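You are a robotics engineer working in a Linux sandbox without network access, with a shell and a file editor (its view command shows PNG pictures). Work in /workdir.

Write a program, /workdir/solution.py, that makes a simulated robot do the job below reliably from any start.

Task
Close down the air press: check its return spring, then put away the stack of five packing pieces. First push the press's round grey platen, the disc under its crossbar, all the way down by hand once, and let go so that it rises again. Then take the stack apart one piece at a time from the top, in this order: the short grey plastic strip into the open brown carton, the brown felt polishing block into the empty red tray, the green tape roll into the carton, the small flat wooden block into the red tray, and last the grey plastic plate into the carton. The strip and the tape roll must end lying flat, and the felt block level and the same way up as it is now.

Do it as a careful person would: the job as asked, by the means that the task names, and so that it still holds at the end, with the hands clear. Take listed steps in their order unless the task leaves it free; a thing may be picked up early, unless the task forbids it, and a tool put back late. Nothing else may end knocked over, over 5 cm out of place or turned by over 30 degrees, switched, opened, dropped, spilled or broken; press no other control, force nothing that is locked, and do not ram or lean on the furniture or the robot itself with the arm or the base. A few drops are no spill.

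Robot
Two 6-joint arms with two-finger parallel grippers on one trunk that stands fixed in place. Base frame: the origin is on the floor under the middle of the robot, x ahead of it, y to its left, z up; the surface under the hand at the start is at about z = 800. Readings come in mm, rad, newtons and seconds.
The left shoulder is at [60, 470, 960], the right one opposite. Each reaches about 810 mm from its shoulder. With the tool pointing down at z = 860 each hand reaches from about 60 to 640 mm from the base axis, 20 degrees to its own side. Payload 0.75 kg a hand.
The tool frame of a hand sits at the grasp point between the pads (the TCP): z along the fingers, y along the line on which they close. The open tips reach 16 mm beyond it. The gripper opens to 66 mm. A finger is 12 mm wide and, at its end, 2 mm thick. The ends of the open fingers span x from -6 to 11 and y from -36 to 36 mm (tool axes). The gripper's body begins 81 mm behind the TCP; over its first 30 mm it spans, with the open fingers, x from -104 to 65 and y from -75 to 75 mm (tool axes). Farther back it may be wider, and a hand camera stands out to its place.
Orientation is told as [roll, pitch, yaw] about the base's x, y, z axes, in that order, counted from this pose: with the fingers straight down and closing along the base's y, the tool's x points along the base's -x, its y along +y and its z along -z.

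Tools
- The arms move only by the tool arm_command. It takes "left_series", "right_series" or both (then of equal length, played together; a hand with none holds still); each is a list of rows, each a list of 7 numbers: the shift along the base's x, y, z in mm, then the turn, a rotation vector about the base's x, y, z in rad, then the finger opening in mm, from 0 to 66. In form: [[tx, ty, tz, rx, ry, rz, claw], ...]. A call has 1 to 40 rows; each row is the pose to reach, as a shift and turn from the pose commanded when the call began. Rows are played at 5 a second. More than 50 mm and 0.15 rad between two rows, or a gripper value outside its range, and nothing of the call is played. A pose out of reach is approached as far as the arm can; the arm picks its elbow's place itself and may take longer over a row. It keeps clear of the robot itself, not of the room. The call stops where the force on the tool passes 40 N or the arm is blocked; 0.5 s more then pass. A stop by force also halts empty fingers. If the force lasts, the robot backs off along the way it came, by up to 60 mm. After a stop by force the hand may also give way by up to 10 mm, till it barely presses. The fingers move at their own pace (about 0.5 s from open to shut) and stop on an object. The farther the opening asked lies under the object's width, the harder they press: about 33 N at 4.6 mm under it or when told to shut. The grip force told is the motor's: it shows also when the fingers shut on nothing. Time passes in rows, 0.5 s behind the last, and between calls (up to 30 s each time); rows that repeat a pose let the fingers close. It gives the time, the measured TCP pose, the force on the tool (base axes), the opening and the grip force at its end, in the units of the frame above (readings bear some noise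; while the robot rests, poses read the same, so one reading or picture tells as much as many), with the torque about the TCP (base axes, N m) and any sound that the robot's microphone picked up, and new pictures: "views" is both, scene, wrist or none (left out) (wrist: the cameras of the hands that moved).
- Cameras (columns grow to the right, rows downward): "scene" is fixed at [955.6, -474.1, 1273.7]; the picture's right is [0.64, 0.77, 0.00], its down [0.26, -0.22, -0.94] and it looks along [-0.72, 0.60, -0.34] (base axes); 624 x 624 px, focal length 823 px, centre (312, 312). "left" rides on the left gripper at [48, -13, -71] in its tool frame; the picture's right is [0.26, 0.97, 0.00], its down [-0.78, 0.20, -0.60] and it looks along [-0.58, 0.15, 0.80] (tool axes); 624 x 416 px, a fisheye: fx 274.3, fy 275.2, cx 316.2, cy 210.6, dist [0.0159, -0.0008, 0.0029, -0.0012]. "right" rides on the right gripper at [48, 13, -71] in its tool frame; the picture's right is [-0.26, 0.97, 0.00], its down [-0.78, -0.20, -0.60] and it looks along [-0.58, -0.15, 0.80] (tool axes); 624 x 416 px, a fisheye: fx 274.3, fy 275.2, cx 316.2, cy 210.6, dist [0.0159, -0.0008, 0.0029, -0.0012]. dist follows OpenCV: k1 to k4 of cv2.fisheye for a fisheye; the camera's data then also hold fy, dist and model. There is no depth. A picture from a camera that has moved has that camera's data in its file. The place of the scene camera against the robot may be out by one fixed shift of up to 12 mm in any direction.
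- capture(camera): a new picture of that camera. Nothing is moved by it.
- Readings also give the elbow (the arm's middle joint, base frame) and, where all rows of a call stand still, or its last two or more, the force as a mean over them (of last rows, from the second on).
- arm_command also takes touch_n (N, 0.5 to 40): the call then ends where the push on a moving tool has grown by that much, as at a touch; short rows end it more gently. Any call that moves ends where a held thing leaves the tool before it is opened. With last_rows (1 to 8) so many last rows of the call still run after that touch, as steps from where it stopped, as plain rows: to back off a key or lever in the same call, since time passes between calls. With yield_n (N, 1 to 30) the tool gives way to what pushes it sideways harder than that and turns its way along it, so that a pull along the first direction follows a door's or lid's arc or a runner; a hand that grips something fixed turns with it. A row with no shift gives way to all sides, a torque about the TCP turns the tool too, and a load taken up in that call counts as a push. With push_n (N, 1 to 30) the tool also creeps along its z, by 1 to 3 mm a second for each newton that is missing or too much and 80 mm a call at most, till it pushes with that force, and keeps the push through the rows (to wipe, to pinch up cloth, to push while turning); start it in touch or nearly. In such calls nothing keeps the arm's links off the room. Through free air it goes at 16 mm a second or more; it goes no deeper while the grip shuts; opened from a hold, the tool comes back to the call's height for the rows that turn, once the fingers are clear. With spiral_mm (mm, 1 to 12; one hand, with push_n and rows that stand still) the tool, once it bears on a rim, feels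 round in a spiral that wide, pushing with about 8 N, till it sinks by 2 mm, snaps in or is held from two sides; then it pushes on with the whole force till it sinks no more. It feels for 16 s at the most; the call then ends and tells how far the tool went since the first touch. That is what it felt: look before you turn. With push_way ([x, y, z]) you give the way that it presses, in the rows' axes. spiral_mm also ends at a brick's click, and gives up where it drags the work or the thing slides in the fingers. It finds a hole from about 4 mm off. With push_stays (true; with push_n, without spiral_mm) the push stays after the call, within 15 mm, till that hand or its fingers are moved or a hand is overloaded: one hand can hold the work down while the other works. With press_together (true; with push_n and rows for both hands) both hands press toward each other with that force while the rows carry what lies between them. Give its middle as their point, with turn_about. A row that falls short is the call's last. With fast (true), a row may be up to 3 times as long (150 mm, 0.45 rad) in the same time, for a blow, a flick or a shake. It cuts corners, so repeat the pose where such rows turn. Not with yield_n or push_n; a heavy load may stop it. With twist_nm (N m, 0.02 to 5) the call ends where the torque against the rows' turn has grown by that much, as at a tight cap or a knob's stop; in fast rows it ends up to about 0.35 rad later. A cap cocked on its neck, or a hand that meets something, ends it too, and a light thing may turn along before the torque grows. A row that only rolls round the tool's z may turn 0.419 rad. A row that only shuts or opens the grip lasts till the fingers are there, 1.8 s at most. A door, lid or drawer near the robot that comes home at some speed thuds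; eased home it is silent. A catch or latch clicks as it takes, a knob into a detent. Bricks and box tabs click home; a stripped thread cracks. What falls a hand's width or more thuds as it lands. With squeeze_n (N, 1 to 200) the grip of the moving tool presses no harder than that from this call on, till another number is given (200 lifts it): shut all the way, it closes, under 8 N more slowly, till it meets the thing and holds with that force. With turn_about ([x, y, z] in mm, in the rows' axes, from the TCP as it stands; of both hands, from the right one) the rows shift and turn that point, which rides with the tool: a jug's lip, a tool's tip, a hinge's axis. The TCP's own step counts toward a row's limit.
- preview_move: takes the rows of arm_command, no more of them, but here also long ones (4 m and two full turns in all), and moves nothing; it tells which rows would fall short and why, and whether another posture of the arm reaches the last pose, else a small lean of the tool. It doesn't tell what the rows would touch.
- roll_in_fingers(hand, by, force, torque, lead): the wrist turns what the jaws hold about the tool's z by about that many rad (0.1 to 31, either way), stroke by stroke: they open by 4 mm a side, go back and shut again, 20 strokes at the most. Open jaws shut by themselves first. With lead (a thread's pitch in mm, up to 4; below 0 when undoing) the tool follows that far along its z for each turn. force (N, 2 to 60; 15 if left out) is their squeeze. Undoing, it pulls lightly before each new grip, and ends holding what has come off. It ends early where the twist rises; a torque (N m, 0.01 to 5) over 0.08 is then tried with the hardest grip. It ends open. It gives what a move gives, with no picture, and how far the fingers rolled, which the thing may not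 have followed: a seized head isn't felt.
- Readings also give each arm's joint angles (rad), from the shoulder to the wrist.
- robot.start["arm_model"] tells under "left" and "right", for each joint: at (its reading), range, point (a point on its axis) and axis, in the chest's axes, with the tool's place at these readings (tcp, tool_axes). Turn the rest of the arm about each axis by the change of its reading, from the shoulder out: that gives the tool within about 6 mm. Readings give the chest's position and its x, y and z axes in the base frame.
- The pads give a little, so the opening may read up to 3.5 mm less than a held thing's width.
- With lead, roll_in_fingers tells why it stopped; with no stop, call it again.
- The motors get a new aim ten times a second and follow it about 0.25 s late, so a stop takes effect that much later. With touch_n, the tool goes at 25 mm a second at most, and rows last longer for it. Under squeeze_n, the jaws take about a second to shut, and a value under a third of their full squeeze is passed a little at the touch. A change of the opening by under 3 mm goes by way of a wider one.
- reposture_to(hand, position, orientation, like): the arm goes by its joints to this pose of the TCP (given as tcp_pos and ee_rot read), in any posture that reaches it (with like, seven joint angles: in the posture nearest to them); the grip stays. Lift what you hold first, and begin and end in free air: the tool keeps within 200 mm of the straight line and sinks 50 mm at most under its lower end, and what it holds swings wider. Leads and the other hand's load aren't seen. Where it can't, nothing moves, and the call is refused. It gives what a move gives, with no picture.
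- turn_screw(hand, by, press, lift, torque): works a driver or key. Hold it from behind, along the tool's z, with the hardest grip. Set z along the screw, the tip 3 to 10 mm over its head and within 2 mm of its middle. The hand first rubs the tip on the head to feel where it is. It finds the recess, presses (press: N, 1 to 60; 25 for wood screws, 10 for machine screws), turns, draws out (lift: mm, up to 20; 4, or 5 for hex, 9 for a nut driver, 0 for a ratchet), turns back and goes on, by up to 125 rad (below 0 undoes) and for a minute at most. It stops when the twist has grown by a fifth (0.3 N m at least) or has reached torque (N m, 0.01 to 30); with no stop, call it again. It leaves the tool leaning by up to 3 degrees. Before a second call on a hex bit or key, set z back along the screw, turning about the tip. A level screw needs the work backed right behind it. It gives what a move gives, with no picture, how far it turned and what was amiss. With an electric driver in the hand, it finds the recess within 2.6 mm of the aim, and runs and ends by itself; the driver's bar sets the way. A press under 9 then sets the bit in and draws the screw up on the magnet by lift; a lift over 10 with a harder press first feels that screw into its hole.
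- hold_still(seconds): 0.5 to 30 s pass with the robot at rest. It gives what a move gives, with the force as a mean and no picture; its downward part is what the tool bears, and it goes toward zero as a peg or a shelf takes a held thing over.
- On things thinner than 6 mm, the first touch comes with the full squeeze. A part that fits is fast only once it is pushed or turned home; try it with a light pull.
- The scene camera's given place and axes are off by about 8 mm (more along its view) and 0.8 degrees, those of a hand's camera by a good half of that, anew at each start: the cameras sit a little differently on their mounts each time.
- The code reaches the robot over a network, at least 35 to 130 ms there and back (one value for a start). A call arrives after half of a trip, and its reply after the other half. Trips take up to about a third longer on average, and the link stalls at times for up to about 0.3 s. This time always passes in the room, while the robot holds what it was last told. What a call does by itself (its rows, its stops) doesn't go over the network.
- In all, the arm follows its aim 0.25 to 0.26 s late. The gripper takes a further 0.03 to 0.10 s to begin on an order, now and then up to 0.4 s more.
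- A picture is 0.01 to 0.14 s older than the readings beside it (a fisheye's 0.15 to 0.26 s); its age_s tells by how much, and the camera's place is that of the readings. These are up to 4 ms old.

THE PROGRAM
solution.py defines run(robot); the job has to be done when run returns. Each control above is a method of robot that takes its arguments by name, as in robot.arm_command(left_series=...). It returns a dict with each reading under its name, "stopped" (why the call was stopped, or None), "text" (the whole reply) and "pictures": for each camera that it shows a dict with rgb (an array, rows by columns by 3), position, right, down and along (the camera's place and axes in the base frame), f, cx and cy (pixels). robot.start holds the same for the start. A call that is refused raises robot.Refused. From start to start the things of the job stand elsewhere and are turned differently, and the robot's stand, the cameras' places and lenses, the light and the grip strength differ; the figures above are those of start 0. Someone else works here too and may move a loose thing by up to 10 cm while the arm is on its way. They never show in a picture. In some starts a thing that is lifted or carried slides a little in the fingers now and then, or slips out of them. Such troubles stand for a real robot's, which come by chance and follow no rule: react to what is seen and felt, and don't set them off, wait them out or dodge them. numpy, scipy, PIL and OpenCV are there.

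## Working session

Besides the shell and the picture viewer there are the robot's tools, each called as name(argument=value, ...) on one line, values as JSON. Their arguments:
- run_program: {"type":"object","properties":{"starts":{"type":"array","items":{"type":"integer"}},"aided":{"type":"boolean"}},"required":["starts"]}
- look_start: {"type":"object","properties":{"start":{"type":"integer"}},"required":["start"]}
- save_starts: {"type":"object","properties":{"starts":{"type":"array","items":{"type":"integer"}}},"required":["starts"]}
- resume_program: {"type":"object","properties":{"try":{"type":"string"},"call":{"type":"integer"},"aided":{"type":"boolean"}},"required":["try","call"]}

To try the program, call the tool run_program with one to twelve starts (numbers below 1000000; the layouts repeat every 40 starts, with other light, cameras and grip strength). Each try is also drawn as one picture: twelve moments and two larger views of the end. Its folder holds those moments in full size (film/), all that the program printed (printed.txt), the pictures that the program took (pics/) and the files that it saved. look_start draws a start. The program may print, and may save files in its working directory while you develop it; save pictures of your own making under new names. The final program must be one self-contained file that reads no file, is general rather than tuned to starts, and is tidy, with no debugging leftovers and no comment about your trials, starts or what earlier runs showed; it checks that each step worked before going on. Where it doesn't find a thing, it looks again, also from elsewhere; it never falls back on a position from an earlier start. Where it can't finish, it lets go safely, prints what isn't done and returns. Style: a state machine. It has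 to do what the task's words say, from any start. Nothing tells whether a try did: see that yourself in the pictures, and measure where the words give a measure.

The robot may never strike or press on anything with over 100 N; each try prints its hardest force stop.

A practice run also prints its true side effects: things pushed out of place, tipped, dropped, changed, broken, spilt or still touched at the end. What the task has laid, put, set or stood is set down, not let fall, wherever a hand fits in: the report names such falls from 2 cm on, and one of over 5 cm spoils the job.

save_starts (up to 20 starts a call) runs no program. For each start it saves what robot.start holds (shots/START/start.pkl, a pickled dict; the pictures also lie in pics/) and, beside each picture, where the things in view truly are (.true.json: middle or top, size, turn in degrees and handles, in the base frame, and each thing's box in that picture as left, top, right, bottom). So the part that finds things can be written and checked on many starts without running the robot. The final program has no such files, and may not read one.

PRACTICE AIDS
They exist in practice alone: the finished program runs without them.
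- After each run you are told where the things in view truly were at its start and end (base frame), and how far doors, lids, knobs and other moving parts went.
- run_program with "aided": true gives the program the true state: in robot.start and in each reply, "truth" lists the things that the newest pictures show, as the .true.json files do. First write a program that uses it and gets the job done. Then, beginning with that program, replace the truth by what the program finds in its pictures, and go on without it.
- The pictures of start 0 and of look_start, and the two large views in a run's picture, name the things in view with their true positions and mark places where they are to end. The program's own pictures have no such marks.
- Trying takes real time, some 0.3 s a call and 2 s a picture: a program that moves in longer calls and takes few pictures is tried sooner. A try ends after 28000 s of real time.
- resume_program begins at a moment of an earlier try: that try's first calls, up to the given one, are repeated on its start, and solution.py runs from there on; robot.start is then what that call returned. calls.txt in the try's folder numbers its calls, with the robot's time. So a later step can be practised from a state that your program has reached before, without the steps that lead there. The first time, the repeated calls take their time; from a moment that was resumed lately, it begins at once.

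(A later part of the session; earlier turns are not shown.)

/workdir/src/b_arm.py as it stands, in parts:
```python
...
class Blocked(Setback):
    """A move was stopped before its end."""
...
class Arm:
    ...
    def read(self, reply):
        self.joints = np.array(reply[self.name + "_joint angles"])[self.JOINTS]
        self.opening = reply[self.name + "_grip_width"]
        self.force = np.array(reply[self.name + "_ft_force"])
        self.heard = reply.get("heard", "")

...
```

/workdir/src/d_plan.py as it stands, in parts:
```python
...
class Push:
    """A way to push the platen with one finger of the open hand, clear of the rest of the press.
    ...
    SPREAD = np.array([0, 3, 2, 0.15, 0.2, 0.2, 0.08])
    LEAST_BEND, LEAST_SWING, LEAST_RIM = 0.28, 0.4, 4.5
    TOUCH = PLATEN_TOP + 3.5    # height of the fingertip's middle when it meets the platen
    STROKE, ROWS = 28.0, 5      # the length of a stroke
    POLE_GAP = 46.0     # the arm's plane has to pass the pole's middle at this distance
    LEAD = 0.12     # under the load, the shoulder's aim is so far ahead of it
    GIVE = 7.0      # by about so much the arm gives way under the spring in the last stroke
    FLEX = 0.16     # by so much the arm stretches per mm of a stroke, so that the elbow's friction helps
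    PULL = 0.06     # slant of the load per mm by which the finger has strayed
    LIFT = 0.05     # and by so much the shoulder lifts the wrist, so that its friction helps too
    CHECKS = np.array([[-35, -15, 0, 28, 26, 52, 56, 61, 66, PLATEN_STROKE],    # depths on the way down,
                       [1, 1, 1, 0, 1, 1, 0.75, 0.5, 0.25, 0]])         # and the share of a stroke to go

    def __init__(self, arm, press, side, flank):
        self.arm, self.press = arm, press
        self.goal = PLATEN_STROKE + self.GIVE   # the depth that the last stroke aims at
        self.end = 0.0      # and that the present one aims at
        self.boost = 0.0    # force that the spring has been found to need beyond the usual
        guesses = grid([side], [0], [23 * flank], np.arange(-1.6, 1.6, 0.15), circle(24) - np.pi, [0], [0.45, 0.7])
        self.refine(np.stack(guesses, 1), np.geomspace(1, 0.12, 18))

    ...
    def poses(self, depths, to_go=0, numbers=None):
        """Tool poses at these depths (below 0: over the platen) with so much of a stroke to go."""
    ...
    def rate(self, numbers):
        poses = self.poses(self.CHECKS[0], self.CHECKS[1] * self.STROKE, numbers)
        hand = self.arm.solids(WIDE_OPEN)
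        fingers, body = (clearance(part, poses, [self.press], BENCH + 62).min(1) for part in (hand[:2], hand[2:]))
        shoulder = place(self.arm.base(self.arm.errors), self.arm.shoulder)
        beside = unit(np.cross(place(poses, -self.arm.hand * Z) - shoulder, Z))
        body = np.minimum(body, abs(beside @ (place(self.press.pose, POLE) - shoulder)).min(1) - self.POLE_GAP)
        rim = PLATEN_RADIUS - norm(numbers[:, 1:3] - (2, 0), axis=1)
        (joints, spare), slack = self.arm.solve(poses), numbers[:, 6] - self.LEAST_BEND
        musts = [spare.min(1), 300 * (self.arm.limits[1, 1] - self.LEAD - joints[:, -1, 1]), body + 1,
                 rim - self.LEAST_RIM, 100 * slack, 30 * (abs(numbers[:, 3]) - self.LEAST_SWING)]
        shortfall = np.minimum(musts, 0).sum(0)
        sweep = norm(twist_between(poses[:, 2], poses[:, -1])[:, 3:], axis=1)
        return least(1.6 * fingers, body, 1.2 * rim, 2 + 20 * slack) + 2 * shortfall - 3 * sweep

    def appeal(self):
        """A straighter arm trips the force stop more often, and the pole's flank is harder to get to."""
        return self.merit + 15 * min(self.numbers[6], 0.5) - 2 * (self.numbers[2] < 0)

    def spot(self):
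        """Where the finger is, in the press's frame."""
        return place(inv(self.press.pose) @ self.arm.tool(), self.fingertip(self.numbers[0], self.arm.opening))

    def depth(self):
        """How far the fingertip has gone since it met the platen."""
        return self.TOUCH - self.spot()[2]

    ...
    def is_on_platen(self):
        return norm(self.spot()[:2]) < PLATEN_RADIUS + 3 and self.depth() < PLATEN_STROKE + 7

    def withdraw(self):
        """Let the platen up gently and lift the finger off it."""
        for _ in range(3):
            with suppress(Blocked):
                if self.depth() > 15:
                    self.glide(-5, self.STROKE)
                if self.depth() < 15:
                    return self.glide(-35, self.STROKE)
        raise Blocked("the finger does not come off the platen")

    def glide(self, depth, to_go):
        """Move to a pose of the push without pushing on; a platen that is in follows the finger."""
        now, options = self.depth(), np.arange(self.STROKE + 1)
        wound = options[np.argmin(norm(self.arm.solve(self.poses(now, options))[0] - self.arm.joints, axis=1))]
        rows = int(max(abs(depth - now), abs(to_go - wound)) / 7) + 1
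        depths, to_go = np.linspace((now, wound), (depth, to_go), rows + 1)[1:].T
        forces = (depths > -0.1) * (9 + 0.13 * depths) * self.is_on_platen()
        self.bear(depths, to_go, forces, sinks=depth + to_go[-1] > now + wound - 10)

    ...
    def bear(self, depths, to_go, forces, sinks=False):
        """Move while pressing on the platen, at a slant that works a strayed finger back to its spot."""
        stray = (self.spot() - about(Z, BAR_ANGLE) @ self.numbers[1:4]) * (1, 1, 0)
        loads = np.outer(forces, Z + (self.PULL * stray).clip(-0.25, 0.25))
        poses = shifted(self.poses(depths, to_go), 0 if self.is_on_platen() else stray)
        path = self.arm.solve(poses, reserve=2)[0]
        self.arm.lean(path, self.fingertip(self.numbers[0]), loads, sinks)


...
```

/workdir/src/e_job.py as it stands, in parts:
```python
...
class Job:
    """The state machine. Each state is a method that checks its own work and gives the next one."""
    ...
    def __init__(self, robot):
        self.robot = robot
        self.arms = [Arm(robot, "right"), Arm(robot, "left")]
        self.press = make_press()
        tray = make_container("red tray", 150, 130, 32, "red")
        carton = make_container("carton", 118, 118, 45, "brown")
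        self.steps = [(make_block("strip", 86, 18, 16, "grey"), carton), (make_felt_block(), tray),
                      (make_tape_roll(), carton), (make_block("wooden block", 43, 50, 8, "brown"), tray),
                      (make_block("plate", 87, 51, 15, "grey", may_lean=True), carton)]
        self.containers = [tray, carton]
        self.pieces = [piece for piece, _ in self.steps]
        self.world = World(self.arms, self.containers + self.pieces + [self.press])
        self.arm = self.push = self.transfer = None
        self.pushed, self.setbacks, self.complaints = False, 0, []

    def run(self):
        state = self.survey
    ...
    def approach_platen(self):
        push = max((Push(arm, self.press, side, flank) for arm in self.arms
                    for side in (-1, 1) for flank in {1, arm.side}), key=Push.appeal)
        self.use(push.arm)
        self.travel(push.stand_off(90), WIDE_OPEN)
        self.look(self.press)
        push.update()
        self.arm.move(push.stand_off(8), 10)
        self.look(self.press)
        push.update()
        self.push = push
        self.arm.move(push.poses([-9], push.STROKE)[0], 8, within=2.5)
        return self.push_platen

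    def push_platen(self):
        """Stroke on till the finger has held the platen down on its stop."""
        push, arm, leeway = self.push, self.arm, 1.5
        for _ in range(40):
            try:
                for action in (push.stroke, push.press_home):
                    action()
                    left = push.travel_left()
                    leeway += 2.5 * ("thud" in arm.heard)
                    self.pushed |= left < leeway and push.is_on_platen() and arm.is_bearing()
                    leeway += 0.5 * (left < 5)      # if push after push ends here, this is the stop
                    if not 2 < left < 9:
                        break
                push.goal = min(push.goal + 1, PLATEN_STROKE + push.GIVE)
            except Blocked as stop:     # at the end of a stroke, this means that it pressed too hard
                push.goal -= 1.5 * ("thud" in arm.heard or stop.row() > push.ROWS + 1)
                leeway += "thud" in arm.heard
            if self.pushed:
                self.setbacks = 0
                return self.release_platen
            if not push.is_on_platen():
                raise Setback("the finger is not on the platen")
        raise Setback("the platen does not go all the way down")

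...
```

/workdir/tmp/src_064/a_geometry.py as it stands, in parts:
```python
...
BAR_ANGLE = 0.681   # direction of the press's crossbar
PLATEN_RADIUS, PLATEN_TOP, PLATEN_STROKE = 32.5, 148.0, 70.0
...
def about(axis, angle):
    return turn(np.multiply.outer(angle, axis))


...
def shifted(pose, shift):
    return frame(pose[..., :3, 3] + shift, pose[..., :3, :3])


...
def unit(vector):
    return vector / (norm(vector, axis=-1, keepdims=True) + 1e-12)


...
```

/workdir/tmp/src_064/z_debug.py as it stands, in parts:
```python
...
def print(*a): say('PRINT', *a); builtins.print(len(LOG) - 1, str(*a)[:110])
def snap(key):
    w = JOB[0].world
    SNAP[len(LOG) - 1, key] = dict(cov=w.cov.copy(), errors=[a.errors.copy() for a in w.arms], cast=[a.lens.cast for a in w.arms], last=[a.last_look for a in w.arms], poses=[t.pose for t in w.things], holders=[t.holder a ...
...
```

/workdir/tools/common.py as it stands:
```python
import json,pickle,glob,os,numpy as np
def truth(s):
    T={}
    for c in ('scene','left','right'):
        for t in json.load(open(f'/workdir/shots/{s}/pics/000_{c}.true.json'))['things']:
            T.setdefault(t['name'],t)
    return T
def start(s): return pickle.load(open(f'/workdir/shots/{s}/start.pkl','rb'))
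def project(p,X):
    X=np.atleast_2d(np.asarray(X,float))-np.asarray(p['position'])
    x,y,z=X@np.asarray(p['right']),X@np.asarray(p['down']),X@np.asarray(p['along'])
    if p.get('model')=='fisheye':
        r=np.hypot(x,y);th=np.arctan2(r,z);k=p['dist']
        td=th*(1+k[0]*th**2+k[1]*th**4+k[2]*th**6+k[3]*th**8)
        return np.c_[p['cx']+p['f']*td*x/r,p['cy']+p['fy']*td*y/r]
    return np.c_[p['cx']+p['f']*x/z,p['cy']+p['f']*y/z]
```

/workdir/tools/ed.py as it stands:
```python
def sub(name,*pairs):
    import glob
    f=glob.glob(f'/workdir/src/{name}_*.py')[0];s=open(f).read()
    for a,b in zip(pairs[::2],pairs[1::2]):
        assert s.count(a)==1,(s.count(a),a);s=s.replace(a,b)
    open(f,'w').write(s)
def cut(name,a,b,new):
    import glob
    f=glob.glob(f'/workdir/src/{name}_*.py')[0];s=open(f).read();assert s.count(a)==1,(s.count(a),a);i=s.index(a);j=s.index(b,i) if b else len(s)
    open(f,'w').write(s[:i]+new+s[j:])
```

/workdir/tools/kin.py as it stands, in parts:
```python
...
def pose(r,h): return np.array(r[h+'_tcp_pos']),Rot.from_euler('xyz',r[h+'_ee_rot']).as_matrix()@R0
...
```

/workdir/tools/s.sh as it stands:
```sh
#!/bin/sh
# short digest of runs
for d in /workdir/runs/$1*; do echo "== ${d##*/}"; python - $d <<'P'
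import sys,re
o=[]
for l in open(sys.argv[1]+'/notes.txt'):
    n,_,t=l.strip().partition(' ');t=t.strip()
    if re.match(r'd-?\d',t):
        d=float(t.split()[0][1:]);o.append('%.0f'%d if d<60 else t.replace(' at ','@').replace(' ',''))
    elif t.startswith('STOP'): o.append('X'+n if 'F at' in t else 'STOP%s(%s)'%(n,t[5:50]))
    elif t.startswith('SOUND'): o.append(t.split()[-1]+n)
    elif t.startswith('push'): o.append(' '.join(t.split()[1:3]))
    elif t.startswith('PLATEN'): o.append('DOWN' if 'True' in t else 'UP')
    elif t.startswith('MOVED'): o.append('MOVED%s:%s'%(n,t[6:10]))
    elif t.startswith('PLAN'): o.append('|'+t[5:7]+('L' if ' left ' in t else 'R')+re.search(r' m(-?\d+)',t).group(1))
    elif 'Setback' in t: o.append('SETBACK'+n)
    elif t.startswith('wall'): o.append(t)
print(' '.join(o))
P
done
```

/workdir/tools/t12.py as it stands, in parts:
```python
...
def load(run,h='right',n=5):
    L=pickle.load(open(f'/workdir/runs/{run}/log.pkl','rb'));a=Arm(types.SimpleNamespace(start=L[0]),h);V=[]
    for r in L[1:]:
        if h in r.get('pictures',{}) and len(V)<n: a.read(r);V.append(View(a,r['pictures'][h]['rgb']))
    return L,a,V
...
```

```bash
cd /workdir; sh tools/s.sh 066
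```

```text
== 066_start259
right 0.5 -2 23 24 43 44 X34 thud34 52 X36 42 X38 32 X40 29 d67.7@-10,29F-5,28 X43 -9 -42 UP |stR4 |feR8 |taR0 |woR9 |plR4 wall robot 750 all 938 cpu 67
== 066_start286
left 8.0 -4 24 25 55 56 thud34 d67.9@6,26F-3,28 -15 -48 UP |stL4 |feR8 |taL6 |woR9 |plL6 wall robot 760 all 987 cpu 74
== 066_start287
left 7.4 -5 29 30 58 60 X34 thud34 54 X36 47 d65.7@8,24F-12,33 X39 -10 -43 UP |stL4 |feR8 |taL4 |woR9 |plL5 wall robot 777 all 1008 cpu 76
== 066_start290
right 7.0 -2 26 25 54 53 thud35 d69.1@3,23F-6,30 -10 -42 UP |stR4 |feR8 |taR3 |woR9 |plR5 wall robot 761 all 961 cpu 72
== 066_start291
left 3.3 -1 d86.3@12,43F-13,12 d85.3@6,50F5,-9 SETBACK31 -16 -43 left 2.8 -2 X42 X43 22 47 X46 28 X48 25 X50 X51 32 X53 25 X55 46 X57 50 X59 36 X61 32 X63 53 X65 39 X67 32 X69 52 X71 36 X73 27 X75 X76 32 X78 53 X80 thud80 d61.6@-5,31F2,14 X82 45 X84 38 X86 30 X88 29 X90 44 X92 34 X94 34 X96 27 X98 SETBACK98 15 X100 X101 SETBACK101 15 16 15 SETBACK104 X105 X106 15 SETBACK107 16 16 14 X111 SETBACK111 -51 wall robot 539 all 770 cpu 81
== 066_start293
right 3.5 -0 26 25 X32 44 d62.8@-8,26F-17,31 X35 49 thud37 d67.8@-8,25F-4,31 X38 -8 -39 UP |stR3 MOVED57:stri |feR8 |taL2 |woR9 |plL4 wall robot 809 all 1012 cpu 75
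== 066_start294
right 3.3 -2 28 28 X32 20 48 46 thud36 d69.5@-9,26F8,30 -14 -48 UP |stR3 |feR8 |taL-0 MOVED104:cart SETBACK104 |woR1 MOVED119:wood |woR0 SETBACK125 |woR-1 SETBACK135 |woR-1 SETBACK139 |woR9 X165 SETBACK165 |woR9 X190 SETBACK190 |woR9 X209 SETBACK209 wall robot 1087 all 1332 cpu 97
== 066_start295
right 2.8 -3 24 24 X32 21 45 46 thud36 d67.7@-6,25F-13,27 X37 -14 -45 UP |stR4 |feR8 |taL4 |woR9 |plL5 wall robot 778 all 992 cpu 74
== 066_start296
left 7.5 -6 30 30 60 thud33 d61.5@7,26F-3,26 d62.7@4,24F-17,21 d65.9@5,26F-2,29 -12 -48 UP |stL4 |feR8 |taL5 |woR9 |plL6 wall robot 805 all 1017 cpu 72
== 066_start297
right 2.9 -2 30 30 X32 26 46 46 thud36 d68.8@-6,26F-5,28 -11 -44 UP |stR3 |feR8 |taL5 |woR9 |plL5 wall robot 719 all 930 cpu 74
== 066_start298
right 6.6 -2 25 24 53 52 thud36 d70.1@3,22F5,26 -10 -42 UP |stR4 |feR8 |taR3 |woR9 |plR5 wall robot 706 all 916 cpu 73
== 066_start299
right 1.0 -2 25 24 X32 19 47 45 X36 thud36 54 d69.8@-8,27F10,27 X39 X40 -41 UP |stR4 |feR8 |taR0 |woR9 |plR4 wall robot 741 all 919 cpu 67
```

```bash
cd /workdir && grep -v 'locate' runs/066_start291/notes.txt | sed -n '1,30p' | cut -c1-190; cat tmp/l1.py; N=4 python tmp/l1.py 066_start291 26 34 | cut -c1-200
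```

```text
22 survey red t[ 322.1 -249.5  816. ] y78 t0; carto[335.2  98.6 822.5] y-111 t0; strip[357.6 -75.6 882. ] y90 t0; press[648.  -86.3 800. ] y1 t0 t75
25  look pr:900/1013
27  look pr:961/1044
28 push left 3.3 [   1.    -0.7   27.9   23.2 -148.6  -15.2   50.5]
29  d-1.1 at -2,27 F7,12
30  d86.3 at 12,43 F-13,12
31  d85.3 at 6,50 F5,-9
31 PRINT Setback in 'push_platen': the finger is not on the platen
32  d-16.2 at 10,46 F29,-10
33  d-43.1 at 13,56 F17,-8
34 survey red t[ 322.5 -249.9  816. ] y78 t0; carto[336.1  98.2 822.5] y-111 t0; strip[357.6 -75.6 882. ] y90 t0; press[648.9 -87.2 800. ] y1 t0 t142
36  look pr:912/1016
38  look pr:931/1019
40 push left 2.8 [   1.    -2.4   27.9   23.4 -147.9  -16.1   50.7]
41  d-2.1 at -2,27 F23,10
42 STOP stopped in row 6 (left hand): F at 40 N  6
43 STOP stopped in row 6 (left hand): F at 52 N  7
44  d22.0 at -6,29 F-14,21
45  d47.1 at -1,30 F-12,33
46 STOP stopped in row 3 (left hand): F at 61 N  6
47  d28.2 at -5,30 F2,19
48 STOP stopped in row 4 (left hand): F at 40 N  7
49  d25.2 at -4,28 F4,19
50 STOP stopped in row 7 (left hand): F at 40 N  7
51 STOP stopped in row 6 (left hand): F at 45 N  6
52  d31.9 at -4,28 F-21,24
53 STOP stopped in row 3 (left hand): F at 40 N  6
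54  d25.1 at -4,28 F22,16
55 STOP stopped in row 6 (left hand): F at 40 N  6
56  d46.0 at -6,28 F-0,20
exec(open('/workdir/tools/dev.py').read())
run_,c0,c1=sys.argv[1],int(sys.argv[2]),int(sys.argv[3])
d=glob.glob('/workdir/runs/'+run_+'*')[0];LOG=pickle.load(open(d+'/log.pkl','rb'));SNAP=pickle.load(open(d+'/snap.pkl','rb'))
for c in range(c0,c1+1):
    l=LOG[c]
    if l['call']!='arm_command': continue
    name='left' if 'left_series' in l['args'] else 'right'
    k=max([k for k in SNAP if k[0]<=max(c,23)] );s=SNAP[k]
    if s['poses'][-1] is None: s=SNAP[min(k for k in SNAP if SNAP[k]['poses'][-1] is not None)]
    a=Arm(types.SimpleNamespace(start=LOG[0]),name);a.errors=s['errors'][name=='left'];a.read(l)
    press=make_press();press.pose=s['poses'][-1];P=a.tool();w=[]
    for i,h in enumerate(a.solids(a.opening)):
        for j,b in enumerate(press.body):
            w.append((round(float(clearance([h],P[None],[types.SimpleNamespace(pose=press.pose,body=[b])],862)[0]),1),i,j))
    u=unit(a.reach(a.joints));t=unit(np.cross(Z,u));sh=place(a.base(a.errors),a.shoulder)
    tips=[place(inv(press.pose)@P,Push.fingertip(sd))@about(Z,BAR_ANGLE) for sd in (-1,1)];tip=min(tips,key=lambda t:norm(t[:2])+t[2]/3)
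    print(c,(l['stopped'] or '')[15:17],'/%d'%len(l['args'][name+'_series']),'tip',tip[:2].round(),'%.0f'%(Push.TOUCH-tip[2]),'F',np.array([u@a.force,t@a.force,np.cross(u,t)@a.force]).round(),'lat%.0f'%(t@(place(press.pose,POLE)-sh)),'q %.2f %.2f'%(a.joints[1],a.joints[2]-a.crook),'M',((1e3*np.array(l[name+'_ft_torque'])+np.cross(P[:3,3]-place(press.pose,about(Z,BAR_ANGLE)@tip),a.force))/100).round(),' '.join('%.0f:%d-%d'%x for x in sorted(w)[:int(__import__("os").environ.get("N",3))]))
if len(sys.argv)>4:
    k=3.2;im=np.full((900,1500,3),255,'u1');T=inv(press.pose)@P
    def draw(pts,col,lab):
        for ax,o in (((0,1),(750,150)),):
            u=(pts[:,ax]*(k,-k)+o).astype('f4');h=cv2.convexHull(u).astype(int);cv2.polylines(im,[h],True,col,1,cv2.LINE_AA);cv2.putText(im,lab,tuple(u.mean(0).astype(int)),0,.5,col)
    for j,b in enumerate(press.body): draw(b.corners,(0,0,0),str(j))
    draw(drum(65,0),(0,128,0),'')
    for i,h in enumerate(a.solids(66)): draw(place(T,h.corners),(255,0,0) if i!=1 else (0,0,255),str(i))
    cv2.imwrite('/workdir/tmp/a.png',im[:,:1100])
if len(sys.argv)>5:
    import json
    f=sorted(glob.glob('/workdir/runs/'+sys.argv[5]+'*/pics/*scene.png'))[-1];J=json.load(open(f[:-3]+'json'));s=cv2.imread(f);k=6
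    im=cv2.resize((255*(s/255.)**.6).astype('u1'),None,fx=k,fy=k,interpolation=cv2.INTER_CUBIC)
    def pr(p):
        q=(p-J['position'])@np.c_[J['right'],J['down'],J['along']];return ((q[:,:2]/q[:,2:]*J['f']+(J['cx'],J['cy']))*k+eval(sys.argv[6])).astype('f4')
    def dr(p,c): cv2.polylines(im,[cv2.convexHull(pr(p)).astype(int)],True,c,1,cv2.LINE_AA)
    for j in (0,1,3,4,5,19,20): dr(place(press.pose,press.body[j].corners),(0,255,255))
    for i in (5,7,8): dr(place(P,a.solids(66)[i].corners),(0,0,255))
    c=pr(place(press.pose,np.array([[-81,-65,170.]])))[0].astype(int);cv2.imwrite('/workdir/tmp/a.png',im[max(c[1]-600,0):c[1]+400,max(c[0]-500,0):c[0]+400])
    print(place(T,a.solids(66)[7].corners).round())
26  /15 tip [-4. 46.] -31 F [-28.  -3.   6.] lat-167 q 0.95 0.64 M [-6. -9.  4.] 18:1-5 18:0-10 23:1-6 24:0-9
27  /2 tip [-5. 45.] -33 F [-27.  -2.   6.] lat-167 q 0.96 0.64 M [-7. -8.  3.] 16:0-10 20:1-5 22:0-9 25:1-6
28  /7 tip [ 0. 28.] -9 F [-26.  -2.   8.] lat-206 q 1.03 0.56 M [-6. -7.  5.] 8:1-6 8:1-5 13:0-4 13:1-4
29  /4 tip [-1. 27.] -0 F [ 7.  1. 12.] lat-208 q 1.04 0.56 M [ 3.  3. -1.] 7:1-6 8:1-5 11:0-4 12:1-0
30  /6 tip [12. 42.] 86 F [-13.   0.  12.] lat-271 q 1.08 0.55 M [-4. -0. -3.] -9:1-0 -9:1-1 -9:1-2 -9:1-3
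31  /3 tip [ 7. 49.] 85 F [ 5.  0. -9.] lat-301 q 1.02 0.65 M [ 6. 21. -7.] -8:7-0 -8:7-1 -8:7-2 -8:7-3
32  /15 tip [10. 45.] -16 F [ 29.   3. -10.] lat-224 q 0.93 0.74 M [ 5. 10. -5.] 14:0-11 16:0-10 23:1-6 23:1-5
33  /4 tip [13. 56.] -43 F [17.  2. -8.] lat-198 q 0.89 0.74 M [ 4.  5. -4.] 3:0-10 12:0-9 20:0-11 30:0-0
34  /15 tip [-50. 113.] -35 F [24.  2. -8.] lat-80 q 0.70 1.13 M [ 6.  7. -3.] 30:0-0 30:0-1 30:0-2 30:0-3
```

View /workdir/runs/066_start291/film.png

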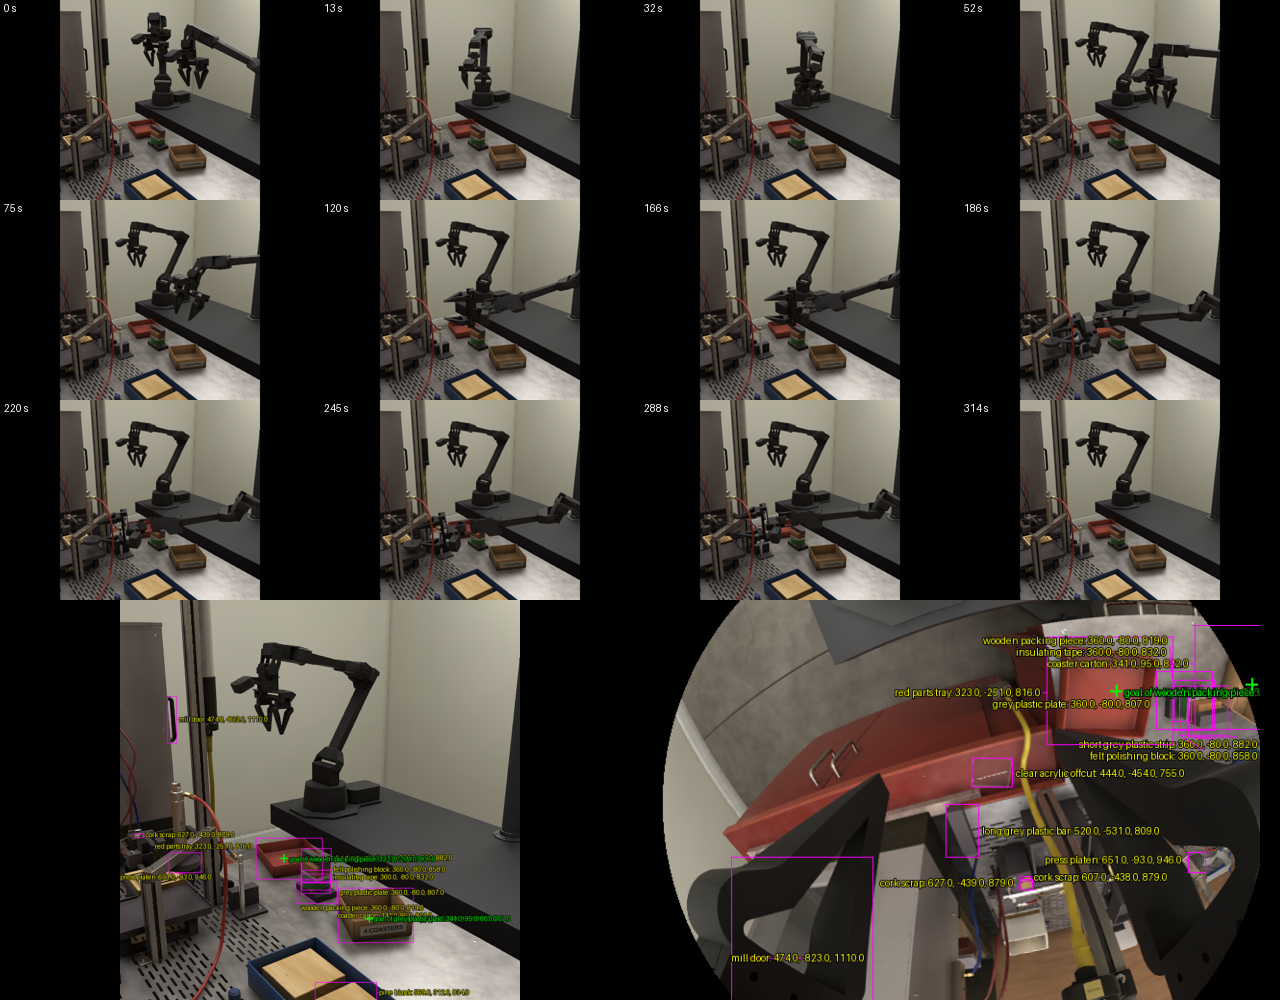

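```bash
cd /workdir && N=2 python tmp/l1.py 066_start291 41 58 | cut -c1-200;  N=2 python tmp/l1.py 066_start291 95 112 | cut -c1-200; cat > tmp/p2.py <<'E'
exec(open('/workdir/tools/dev.py').read())
for r in sys.argv[1:]:
  for d in sorted(glob.glob('/workdir/runs/'+r+'*')):
    LOG=pickle.load(open(d+'/log.pkl','rb'));SNAP=pickle.load(open(d+'/snap.pkl','rb'))
    job=Job(types.SimpleNamespace(start=LOG[0]));w=job.world
    s=SNAP[max(k for k in SNAP if k[0]<=23 and k[1]=='post')]
    for arm,e in zip(job.arms,s['errors']): arm.errors=e
    job.press.pose=s['poses'][-1];print(d[-12:],job.press.pose[:2,3])
    for arm in job.arms:
      for side in (-1,1):
        for flank in {1,arm.side}:
            p=Push(arm,job.press,side,flank)
            if p.merit>-8: print('  ',arm.name,side,flank,'%.1f %.1f'%(p.merit,p.appeal()),p.numbers[1:]*[1,1,57,57,57,100])
E
python tmp/p2.py 066_start291 066_start293 066_start295 066_start287
```

```text
41  /4 tip [-1. 27.] 1 F [23.  4. 10.] lat-206 q 1.04 0.56 M [ 4.  4. -2.] 7:1-6 8:1-5
42 6  /6 tip [ 1. 33.] 34 F [-15.   0.   8.] lat-255 q 1.02 0.53 M [-2.  2. -5.] 8:0-12 8:1-5
43 6  /7 tip [-2. 31.] 28 F [-15.  -2.   7.] lat-218 q 1.04 0.57 M [ 0.  1. -2.] 9:1-5 9:1-6
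44  /4 tip [-4. 29.] 25 F [-14.  -0.  21.] lat-206 q 1.06 0.59 M [ 1.  2. -4.] 8:1-5 11:1-6
45  /6 tip [ 0. 31.] 50 F [-12.  -8.  33.] lat-256 q 1.06 0.53 M [ 0. -0. -7.] 8:1-5 10:0-12
46 3  /6 tip [ 3. 24.] 37 F [14. -4.  1.] lat-238 q 1.11 0.38 M [ 1.  4. -1.] 9:1-5 9:1-6
47  /7 tip [-4. 30.] 31 F [ 2.  5. 19.] lat-206 q 1.06 0.59 M [ 5.  6. -5.] 7:1-5 10:1-6
48 4  /7 tip [-1. 30.] 33 F [ 4. -2.  2.] lat-216 q 1.06 0.58 M [ 6.  5. -2.] 8:1-5 12:1-6
49  /3 tip [-3. 29.] 28 F [ 4.  3. 19.] lat-208 q 1.07 0.59 M [ 5.  6. -5.] 10:1-5 12:1-6
50 7  /7 tip [ 0. 32.] 51 F [-19.  -1.   9.] lat-248 q 1.06 0.54 M [ 1.  3. -4.] 11:1-5 13:0-0
51 6  /6 tip [-1. 31.] 42 F [-14.  -3.   4.] lat-216 q 1.06 0.60 M [-1. -4.  4.] 13:1-5 13:0-4
52  /3 tip [-3. 28.] 35 F [-21.   3.  24.] lat-211 q 1.07 0.59 M [-1. -3. -6.] 11:0-4 11:1-5
53 3  /6 tip [-2. 27.] 32 F [5. 1. 2.] lat-216 q 1.07 0.57 M [ 4.  6. -4.] 10:0-4 10:1-5
54  /3 tip [-3. 28.] 28 F [22.  2. 16.] lat-208 q 1.07 0.58 M [ 4.  5. -5.] 10:1-5 12:0-4
55 6  /6 tip [ 2. 32.] 52 F [-11.  -1.   6.] lat-248 q 1.06 0.54 M [ 6.  7. -6.] 10:1-5 12:0-12
56  /6 tip [-5. 28.] 49 F [-0.  6. 20.] lat-212 q 1.09 0.59 M [ 5.  5. -5.] 11:0-4 11:1-5
57 7  /7 tip [ 1. 28.] 57 F [ 2. -0.  2.] lat-261 q 1.07 0.53 M [ 1.  1. -0.] 8:1-5 12:0-0
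58  /6 tip [-5. 29.] 53 F [ 6.  7. 20.] lat-208 q 1.10 0.59 M [ 5.  6. -5.] 11:0-4 12:1-5
95  /5 tip [-2. 28.] 37 F [12.  7. 18.] lat-212 q 1.08 0.59 M [ 3.  5. -6.] 12:0-4 12:1-5
96 3  /6 tip [-1. 27.] 34 F [13.  1. -4.] lat-218 q 1.07 0.57 M [ 4.  6. -4.] 8:0-4 11:1-5
97  /3 tip [-2. 28.] 30 F [-2.  4. 21.] lat-210 q 1.08 0.58 M [-0. -1. -8.] 10:1-5 10:0-4
98 6  /6 tip [ 0. 35.] 79 F [10.  1. -2.] lat-251 q 1.09 0.55 M [ 1.  3. -2.] -8:1-0 -8:1-1
99  /13 tip [-1. 33.] 17 F [ 25.   3. -18.] lat-210 q 1.03 0.61 M [ 4.  7. -4.] 10:1-5 11:1-6
100 6  /6 tip [-2. 31.] 18 F [15.  2. -3.] lat-208 q 1.04 0.59 M [ 3.  6. -3.] 9:1-6 9:1-5
101 6  /6 tip [-2. 30.] 20 F [17.  1. -3.] lat-205 q 1.05 0.57 M [ 3.  4. -1.] 7:1-5 9:1-6
102  /6 tip [ 0. 31.] 17 F [-37.  -2.  -8.] lat-208 q 1.04 0.58 M [-6. -7. -0.] 9:1-6 9:1-5
103  /6 tip [-1. 30.] 17 F [-18.  -1. -12.] lat-206 q 1.05 0.58 M [-3. -1. -1.] 8:1-6 8:1-5
104  /6 tip [-2. 30.] 17 F [-17.  -2. -12.] lat-205 q 1.05 0.57 M [-2. -2.  2.] 7:1-6 8:1-5
105 6  /6 tip [-1. 30.] 18 F [16.  2. -3.] lat-206 q 1.05 0.57 M [ 3.  6. -4.] 9:1-6 9:1-5
106 6  /6 tip [-2. 29.] 18 F [16.  1. -4.] lat-206 q 1.05 0.57 M [ 3.  5. -2.] 8:1-5 8:1-6
107  /6 tip [-1. 30.] 17 F [-18.  -1. -14.] lat-205 q 1.05 0.57 M [-4. -5.  1.] 8:1-6 8:1-5
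108  /6 tip [-1. 30.] 17 F [-13.  -0. -13.] lat-206 q 1.05 0.58 M [-2. -3. -3.] 8:1-6 8:1-5
109  /6 tip [-2. 30.] 17 F [-13.  -1. -15.] lat-205 q 1.05 0.58 M [-1. -3. -0.] 8:1-6 8:1-5
110  /6 tip [-1. 30.] 16 F [-20.  -3. -10.] lat-206 q 1.04 0.58 M [-4. -3.  3.] 8:1-6 8:1-5
111 11 /11 tip [-1. 35.] -4 F [15.  1. -3.] lat-175 q 1.05 0.54 M [ 4.  4. -1.] 7:1-6 8:1-5
112  /7 tip [ 1. 44.] -50 F [18.  2. -8.] lat-177 q 0.94 0.62 M [ 3.  6. -4.] 3:0-10 7:0-9
066_start291 [648.  -86.3]
   right -1 1 2.9 9.9 [ -4.7  25.8 -31.5  19.1   8.8  46.8]
   right -1 -1.0 3.7 9.2 [  6.3 -23.3  30.9  71.8  -9.2  54.7]
   right 1 1 0.7 6.4 [ -10.6   24.8  -28.6 -164.    13.7   37.4]
   right 1 -1.0 1.3 6.1 [   6.3  -25.1   27.6 -115.3  -12.4   45.3]
   left -1 1 3.3 10.8 [ 4.8 27.2 24.6 16.3 -6.5 51. ]
   left 1 1 4.2 11.7 [   0.1   26.9   24.  -146.3  -16.2   50.6]
066_start293 [655.9 -99.5]
   right -1 1 3.3 10.8 [ -6.2  25.1 -31.8  22.1   7.   49.7]
   right -1 -1.0 4.1 9.6 [  5.5 -22.8  30.3  71.1 -11.1  55.7]
   right 1 1 1.5 7.6 [  -9.7   25.4  -29.1 -163.9   13.9   40.7]
   right 1 -1.0 1.9 7.0 [   9.   -25.8   27.1 -115.4  -10.5   47.1]
066_start295 [657.7 -94.3]
   right -1 1 2.7 9.4 [ -4.4  26.2 -30.7  17.2  13.3  45.1]
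   right -1 -1.0 3.5 9.0 [  6.4 -23.1  31.5  71.3  -7.3  51.3]
   right 1 1 0.5 5.8 [  -7.8   26.1  -27.8 -163.6   14.6   35.1]
   right 1 -1.0 1.2 5.1 [  10.5  -24.6   28.7 -115.8  -10.    39.4]
066_start287 [655.2 -47.3]
   right -1 -1.0 -0.9 4.0 [ 10.7 -21.3  23.5  73.4 -12.9  45.8]
   left -1 1 7.0 14.5 [  9.7  23.3  25.8  38.8 -16.9  71. ]
   left 1 1 7.4 14.9 [   4.6   24.1   24.4 -142.1  -18.1   69.8]
```

```bash
cd /workdir && cat > tmp/e.py <<'E'
from ed import *
sub('d','''        rim = PLATEN_RADIUS - norm(numbers[:, 1:3] - (2, 0), axis=1)
''','''        creep = self.CREEP * unit((shoulder - self.press.pose[:3, 3]) @ about(Z, BAR_ANGLE))[:2]
        rim = PLATEN_RADIUS - norm(numbers[:, 1:3] + creep, axis=1)
''',
'''    PULL = 0.06 ''','''    CREEP = 2.5     # by so much the finger creeps back toward the shoulder in a stroke
    PULL = 0.06 ''',
'''        self.arm, self.press = arm, press
''','''        self.arm, self.press, self.kind = arm, press, (arm, side, flank)
        self.slipped = False    # whether the finger has come off the platen's edge
''',
'''        return norm(self.spot()[:2]) < PLATEN_RADIUS + 3 and self.depth() < PLATEN_STROKE + 7
''','''        self.slipped |= norm(self.spot()[:2]) > PLATEN_RADIUS + 3 or self.depth() > PLATEN_STROKE + 7
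        return not self.slipped
''',
'''        poses = shifted(self.poses(depths, to_go), 0 if self.is_on_platen() else stray)
''','''        poses = shifted(self.poses(depths, to_go), 0 if self.is_on_platen() else beside)
''',
'''        stray = (self.spot() - about(Z, BAR_ANGLE) @ self.numbers[1:4]) * (1, 1, 0)
        loads = np.outer(forces, Z + (self.PULL * stray).clip(-0.25, 0.25))
''','''        spot, planned = np.array([self.spot(), about(Z, BAR_ANGLE) @ self.numbers[1:4]]) * (1, 1, 0)
        loads = np.outer(forces, Z + (self.PULL * (spot - planned)).clip(-0.25, 0.25))
        beside = (PLATEN_RADIUS + 10) * unit(spot) - planned
''')
cut('d','    def withdraw(self):','    def glide(self','''    def withdraw(self):
        """Let the platen up gently and lift the finger off it. One that has slipped goes up beside it."""
        for attempt in range(4):
            self.slipped |= attempt > 1
            with suppress(Blocked):
                if self.depth() > 10:
                    self.glide(-5, self.STROKE)
                if self.depth() < 10:
                    return self.glide(-35, self.STROKE)
        raise Blocked("the finger does not come off the platen")

''')
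sub('e','''        push = max((Push(arm, self.press, side, flank) for arm in self.arms
                    for side in (-1, 1) for flank in {1, arm.side}), key=Push.appeal)
''','''        pushes = [Push(arm, self.press, side, flank) for arm in self.arms for side in (-1, 1) for flank in {1, arm.side}]
        push = max(pushes, key=lambda push: push.appeal() - 4 * self.tried.count(push.kind))
        self.tried.append(push.kind)
''','for _ in range(40):','for _ in range(24):',
'''        self.pushed, self.setbacks, self.complaints = False, 0, []
''','''        self.pushed, self.setbacks, self.complaints = False, 0, []
        self.tried = []     # the kinds of push that have been tried
''')
E
PYTHONPATH=tools python tmp/e.py; python tmp/p2.py 066_start291 066_start287 066_start259 064_start243;  grep -v 'locate' runs/066_start294/notes.txt | sed -n '/^8[0-9] PLAN tape/,/^140/p' | cut -c1-200
```

```text
066_start291 [648.  -86.3]
   right -1 1 2.8 9.9 [ -4.9  25.5 -31.5  19.3   7.4  46.8]
   right -1 -1.0 3.6 9.1 [  6.3 -24.   30.1  72.2 -12.5  55. ]
   right 1 1 0.6 5.8 [  -8.9   25.2  -28.7 -163.6   17.3   34.7]
   right 1 -1.0 1.3 6.0 [   6.4  -26.6   25.7 -115.   -12.1   44.3]
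   left -1 1 1.1 8.6 [ -0.4  25.5  22.8   7.7 -11.3  51.8]
   left 1 1 0.4 7.9 [  -1.7   26.3   22.8 -150.   -11.5   50.3]
066_start287 [655.2 -47.3]
   right -1 -1.0 -1.3 4.2 [  1.4 -18.4  25.2  66.9 -22.3  50.9]
   left -1 1 5.6 13.1 [  4.9  23.5  27.4  41.2 -19.3  72.1]
   left 1 1 6.4 13.9 [   1.6   22.3   23.3 -145.4  -17.    68.6]
066_start259 [ 754.3 -195. ]
   right -1 1 0.4 5.6 [ -3.1  26.4 -22.8   9.8  15.7  34.8]
   right -1 -1.0 -5.7 -0.2 [-13.5 -23.7  46.7  37.5 -19.3  56.4]
064_start243 [697.4 -96.5]
   right -1 -1.0 0.8 4.6 [ -9.  -24.9  36.8  68.9 -32.7  38.8]
   right 1 -1.0 -0.3 5.2 [ -11.8  -23.3   46.7 -141.5    0.7   56.4]
80 PLAN tape roll left w12 m-0.9 [ 384.  -139.3  848.4] y-75 t43
82  look re:163/200 fe:58/119 ta:435/452 wo!25/85 pl:163/188 pr:492/528
86  look re:144/160 fe:52/78 ta:432/456 wo:59/75 pl:227/256 pr:421/489
89  grasp w15.5 miss [ 0.6  0.5 -0.9]
92  look re:124/150 fe!25/67 ta:305/341 wo:257/261 pl:273/290 pr:496/578 [-0.3 -2.6  0.1  0.3 -0.3 -0.2]
94  look ca:405/406 st:274/286 ta:315/340 pr:297/320 [-0.3 -2.5  0.2  0.4 -0.4 -0.1]
100  look ca:296/329 ta:89/105 pr:162/196 [-0.5 -2.5  0.4  0.3 -0.4 -0.1]
104 MOVED carton [428.1  72.7 822.5] y158 t0
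104  look ca:586/596 st:80/96 ta:290/380 wo:62/62 pr:276/298
104 PRINT Setback in 'inspect': the tape roll does not seem to lie well in the carton
117 survey red t[ 389.  -303.6  816. ] y66 t0; carto[434.4  67.7 822.5] y-21 t0; strip[425.  -98.2 811. ] y180 t0; press[ 699.  -147.9  800. ] y-1 t0 t324
117 PLAN wooden block right w43 m1.0 [432.5  60.5 835.3] y59 t26
119 MOVED wooden block [447.9  22.8 819. ] y160 t0
119  look ca:491/492 ta!138/446 wo:137/216 pl!0/111
119 PLAN wooden block right w43 m0.1 [443.7  23.3 834.9] y70 t17
121  look ca:523/548 ta:159/306 wo:148/230 pl!16/162
123  look ca!73/527 ta!28/269 wo:115/232 pl!2/98
125 PRINT Setback in 'grasp': the fingers did not close on the wooden block
127 survey red t[ 389.  -303.2  816. ] y66 t0; carto[433.9  67.8 822.5] y-21 t0; strip[425.1 -97.8 811. ] y180 t0; press[ 699.2 -147.7  800. ] y-1 t0 t360
127 PLAN wooden block right w43 m-1.3 [445.8  19.5 835.3] y67 t26
129  look ca:380/501 ta!64/279 wo:149/194 pl!12/89
132  look ca:412/542 ta!29/133 wo:183/240
135 PRINT Setback in 'grasp': the fingers did not close on the wooden block
137 survey red t[ 389.  -303.5  816. ] y66 t0; carto[433.8  69.9 822.5] y-21 t0; strip[425.3 -98.  811. ] y180 t0; press[ 699.3 -148.   800. ] y-1 t0 t380
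137 PLAN wooden block right w43 m-1.7 [444.8  16.2 835.3] y70 t26
139  look ca!43/479 ta!7/226 wo!60/226 pl!0/86
139 PRINT Setback in 'reach': the wooden block is not seen where it should be
151 survey red t[ 389.1 -303.5  816. ] y66 t0; carto[433.8  69.9 822.5] y-21 t0; strip[425.3 -98.  811. ] y180 t0; press[ 699.3 -148.   800. ] y-1 t0 t418
151 PLAN wooden block right w50 m9.0 [ 408.2 -125.7  832.8] y90 t9
153  look ca!17/357 st:116/212 ta!6/124 wo:359/362 pl:189/195 pr:175/218
155  look ca!9/187 st:134/222 wo:453/455 pl:253/265 pr:124/159
157  grasp w50.2 miss [-1.8 -0.3 -2. ]
159  look ca!8/201 st!20/132 wo:412/436 pl!3/236 pr:123/169 [-0.4  1.5  0.1  0.7  2.1  0.6]
161  look re:649/730 fe:173/211 wo:397/437 [-0.3  1.5 -0.1  0.5  2.7  0.5]
165 STOP stopped in row 8 (right hand): F at 40 N  8
165 PRINT Setback in 'set_down': stopped in row 8 (right hand): the force on the tool passed its limit at 40 N (the readings are from after the stop); the commanded pose is now the measured one
171 survey red t[ 389.2 -303.3  816. ] y66 t0; carto[433.7  69.9 822.5] y-21 t0; strip[426.4 -99.4 810.4] y180 t0; press[ 699.3 -147.9  800. ] y-1 t0 t473
171 PLAN wooden block right w50 m9.1 [ 407.5 -136.2  832.9] y-90 t9
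173  look re:373/388 st!0/421 fe:173/300 wo:255/265 pl!45/346
175  look re:235/247 st!54/403 fe:122/226 wo:322/332 pl!38/418
182  grasp w50.0 miss [ 0.7  1.2 -0.2]
184  look re:191/206 st!50/362 fe:146/234 wo:375/407 pl!4/254 [-0.   0.5 -0.3  0.2  0.9  0.5]
186  look re:653/737 fe:160/239 wo:409/413 [ 1.4  0.6 -0.3 -0.2 -6.8 -0.2]
190 STOP stopped in row 8 (right hand): F at 40 N  8
190 PRINT Setback in 'set_down': stopped in row 8 (right hand): the force on the tool passed its limit at 40 N (the readings are from after the stop); the commanded pose is now the measured one
194 survey red t[ 389.2 -303.4  816. ] y66 t0; carto[433.8  69.8 822.5] y-21 t0; strip[426.4 -99.5 810.4] y180 t0; press[ 699.3 -148.1  800. ] y-1 t0 t521
194 PLAN wooden block right w50 m9.0 [ 407.7 -133.7  831.5] y-91 t9
196  look re:351/367 st!13/323 fe:196/298 wo:259/268 pl!9/363
198  look re:221/238 st!43/410 fe:129/226 wo:327/334 pl!2/433
201  grasp w50.0 miss [-1.5  0.5 -0.2]
203  look re:198/219 st!51/381 fe:184/271 wo:404/417 pl!0/253 [-0.8 -1.6  0.1  0.  -0.2 -0.1]
205  look re:644/715 fe!93/225 wo:403/403 [ 2.4 -1.7  1.1  0.2 -8.9 -0.2]
209 STOP stopped in row 8 (right hand): F at 40 N  8
209 PRINT Setback in 'set_down': stopped in row 8 (right hand): the force on the tool passed its limit at 40 N (the readings are from after the stop); the commanded pose is now the measured one
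214 PRINT Not done: the wooden block is not laid in the red tray; the plate is not laid in the carton.
214 wall robot 1087 all 1332 cpu 97
```

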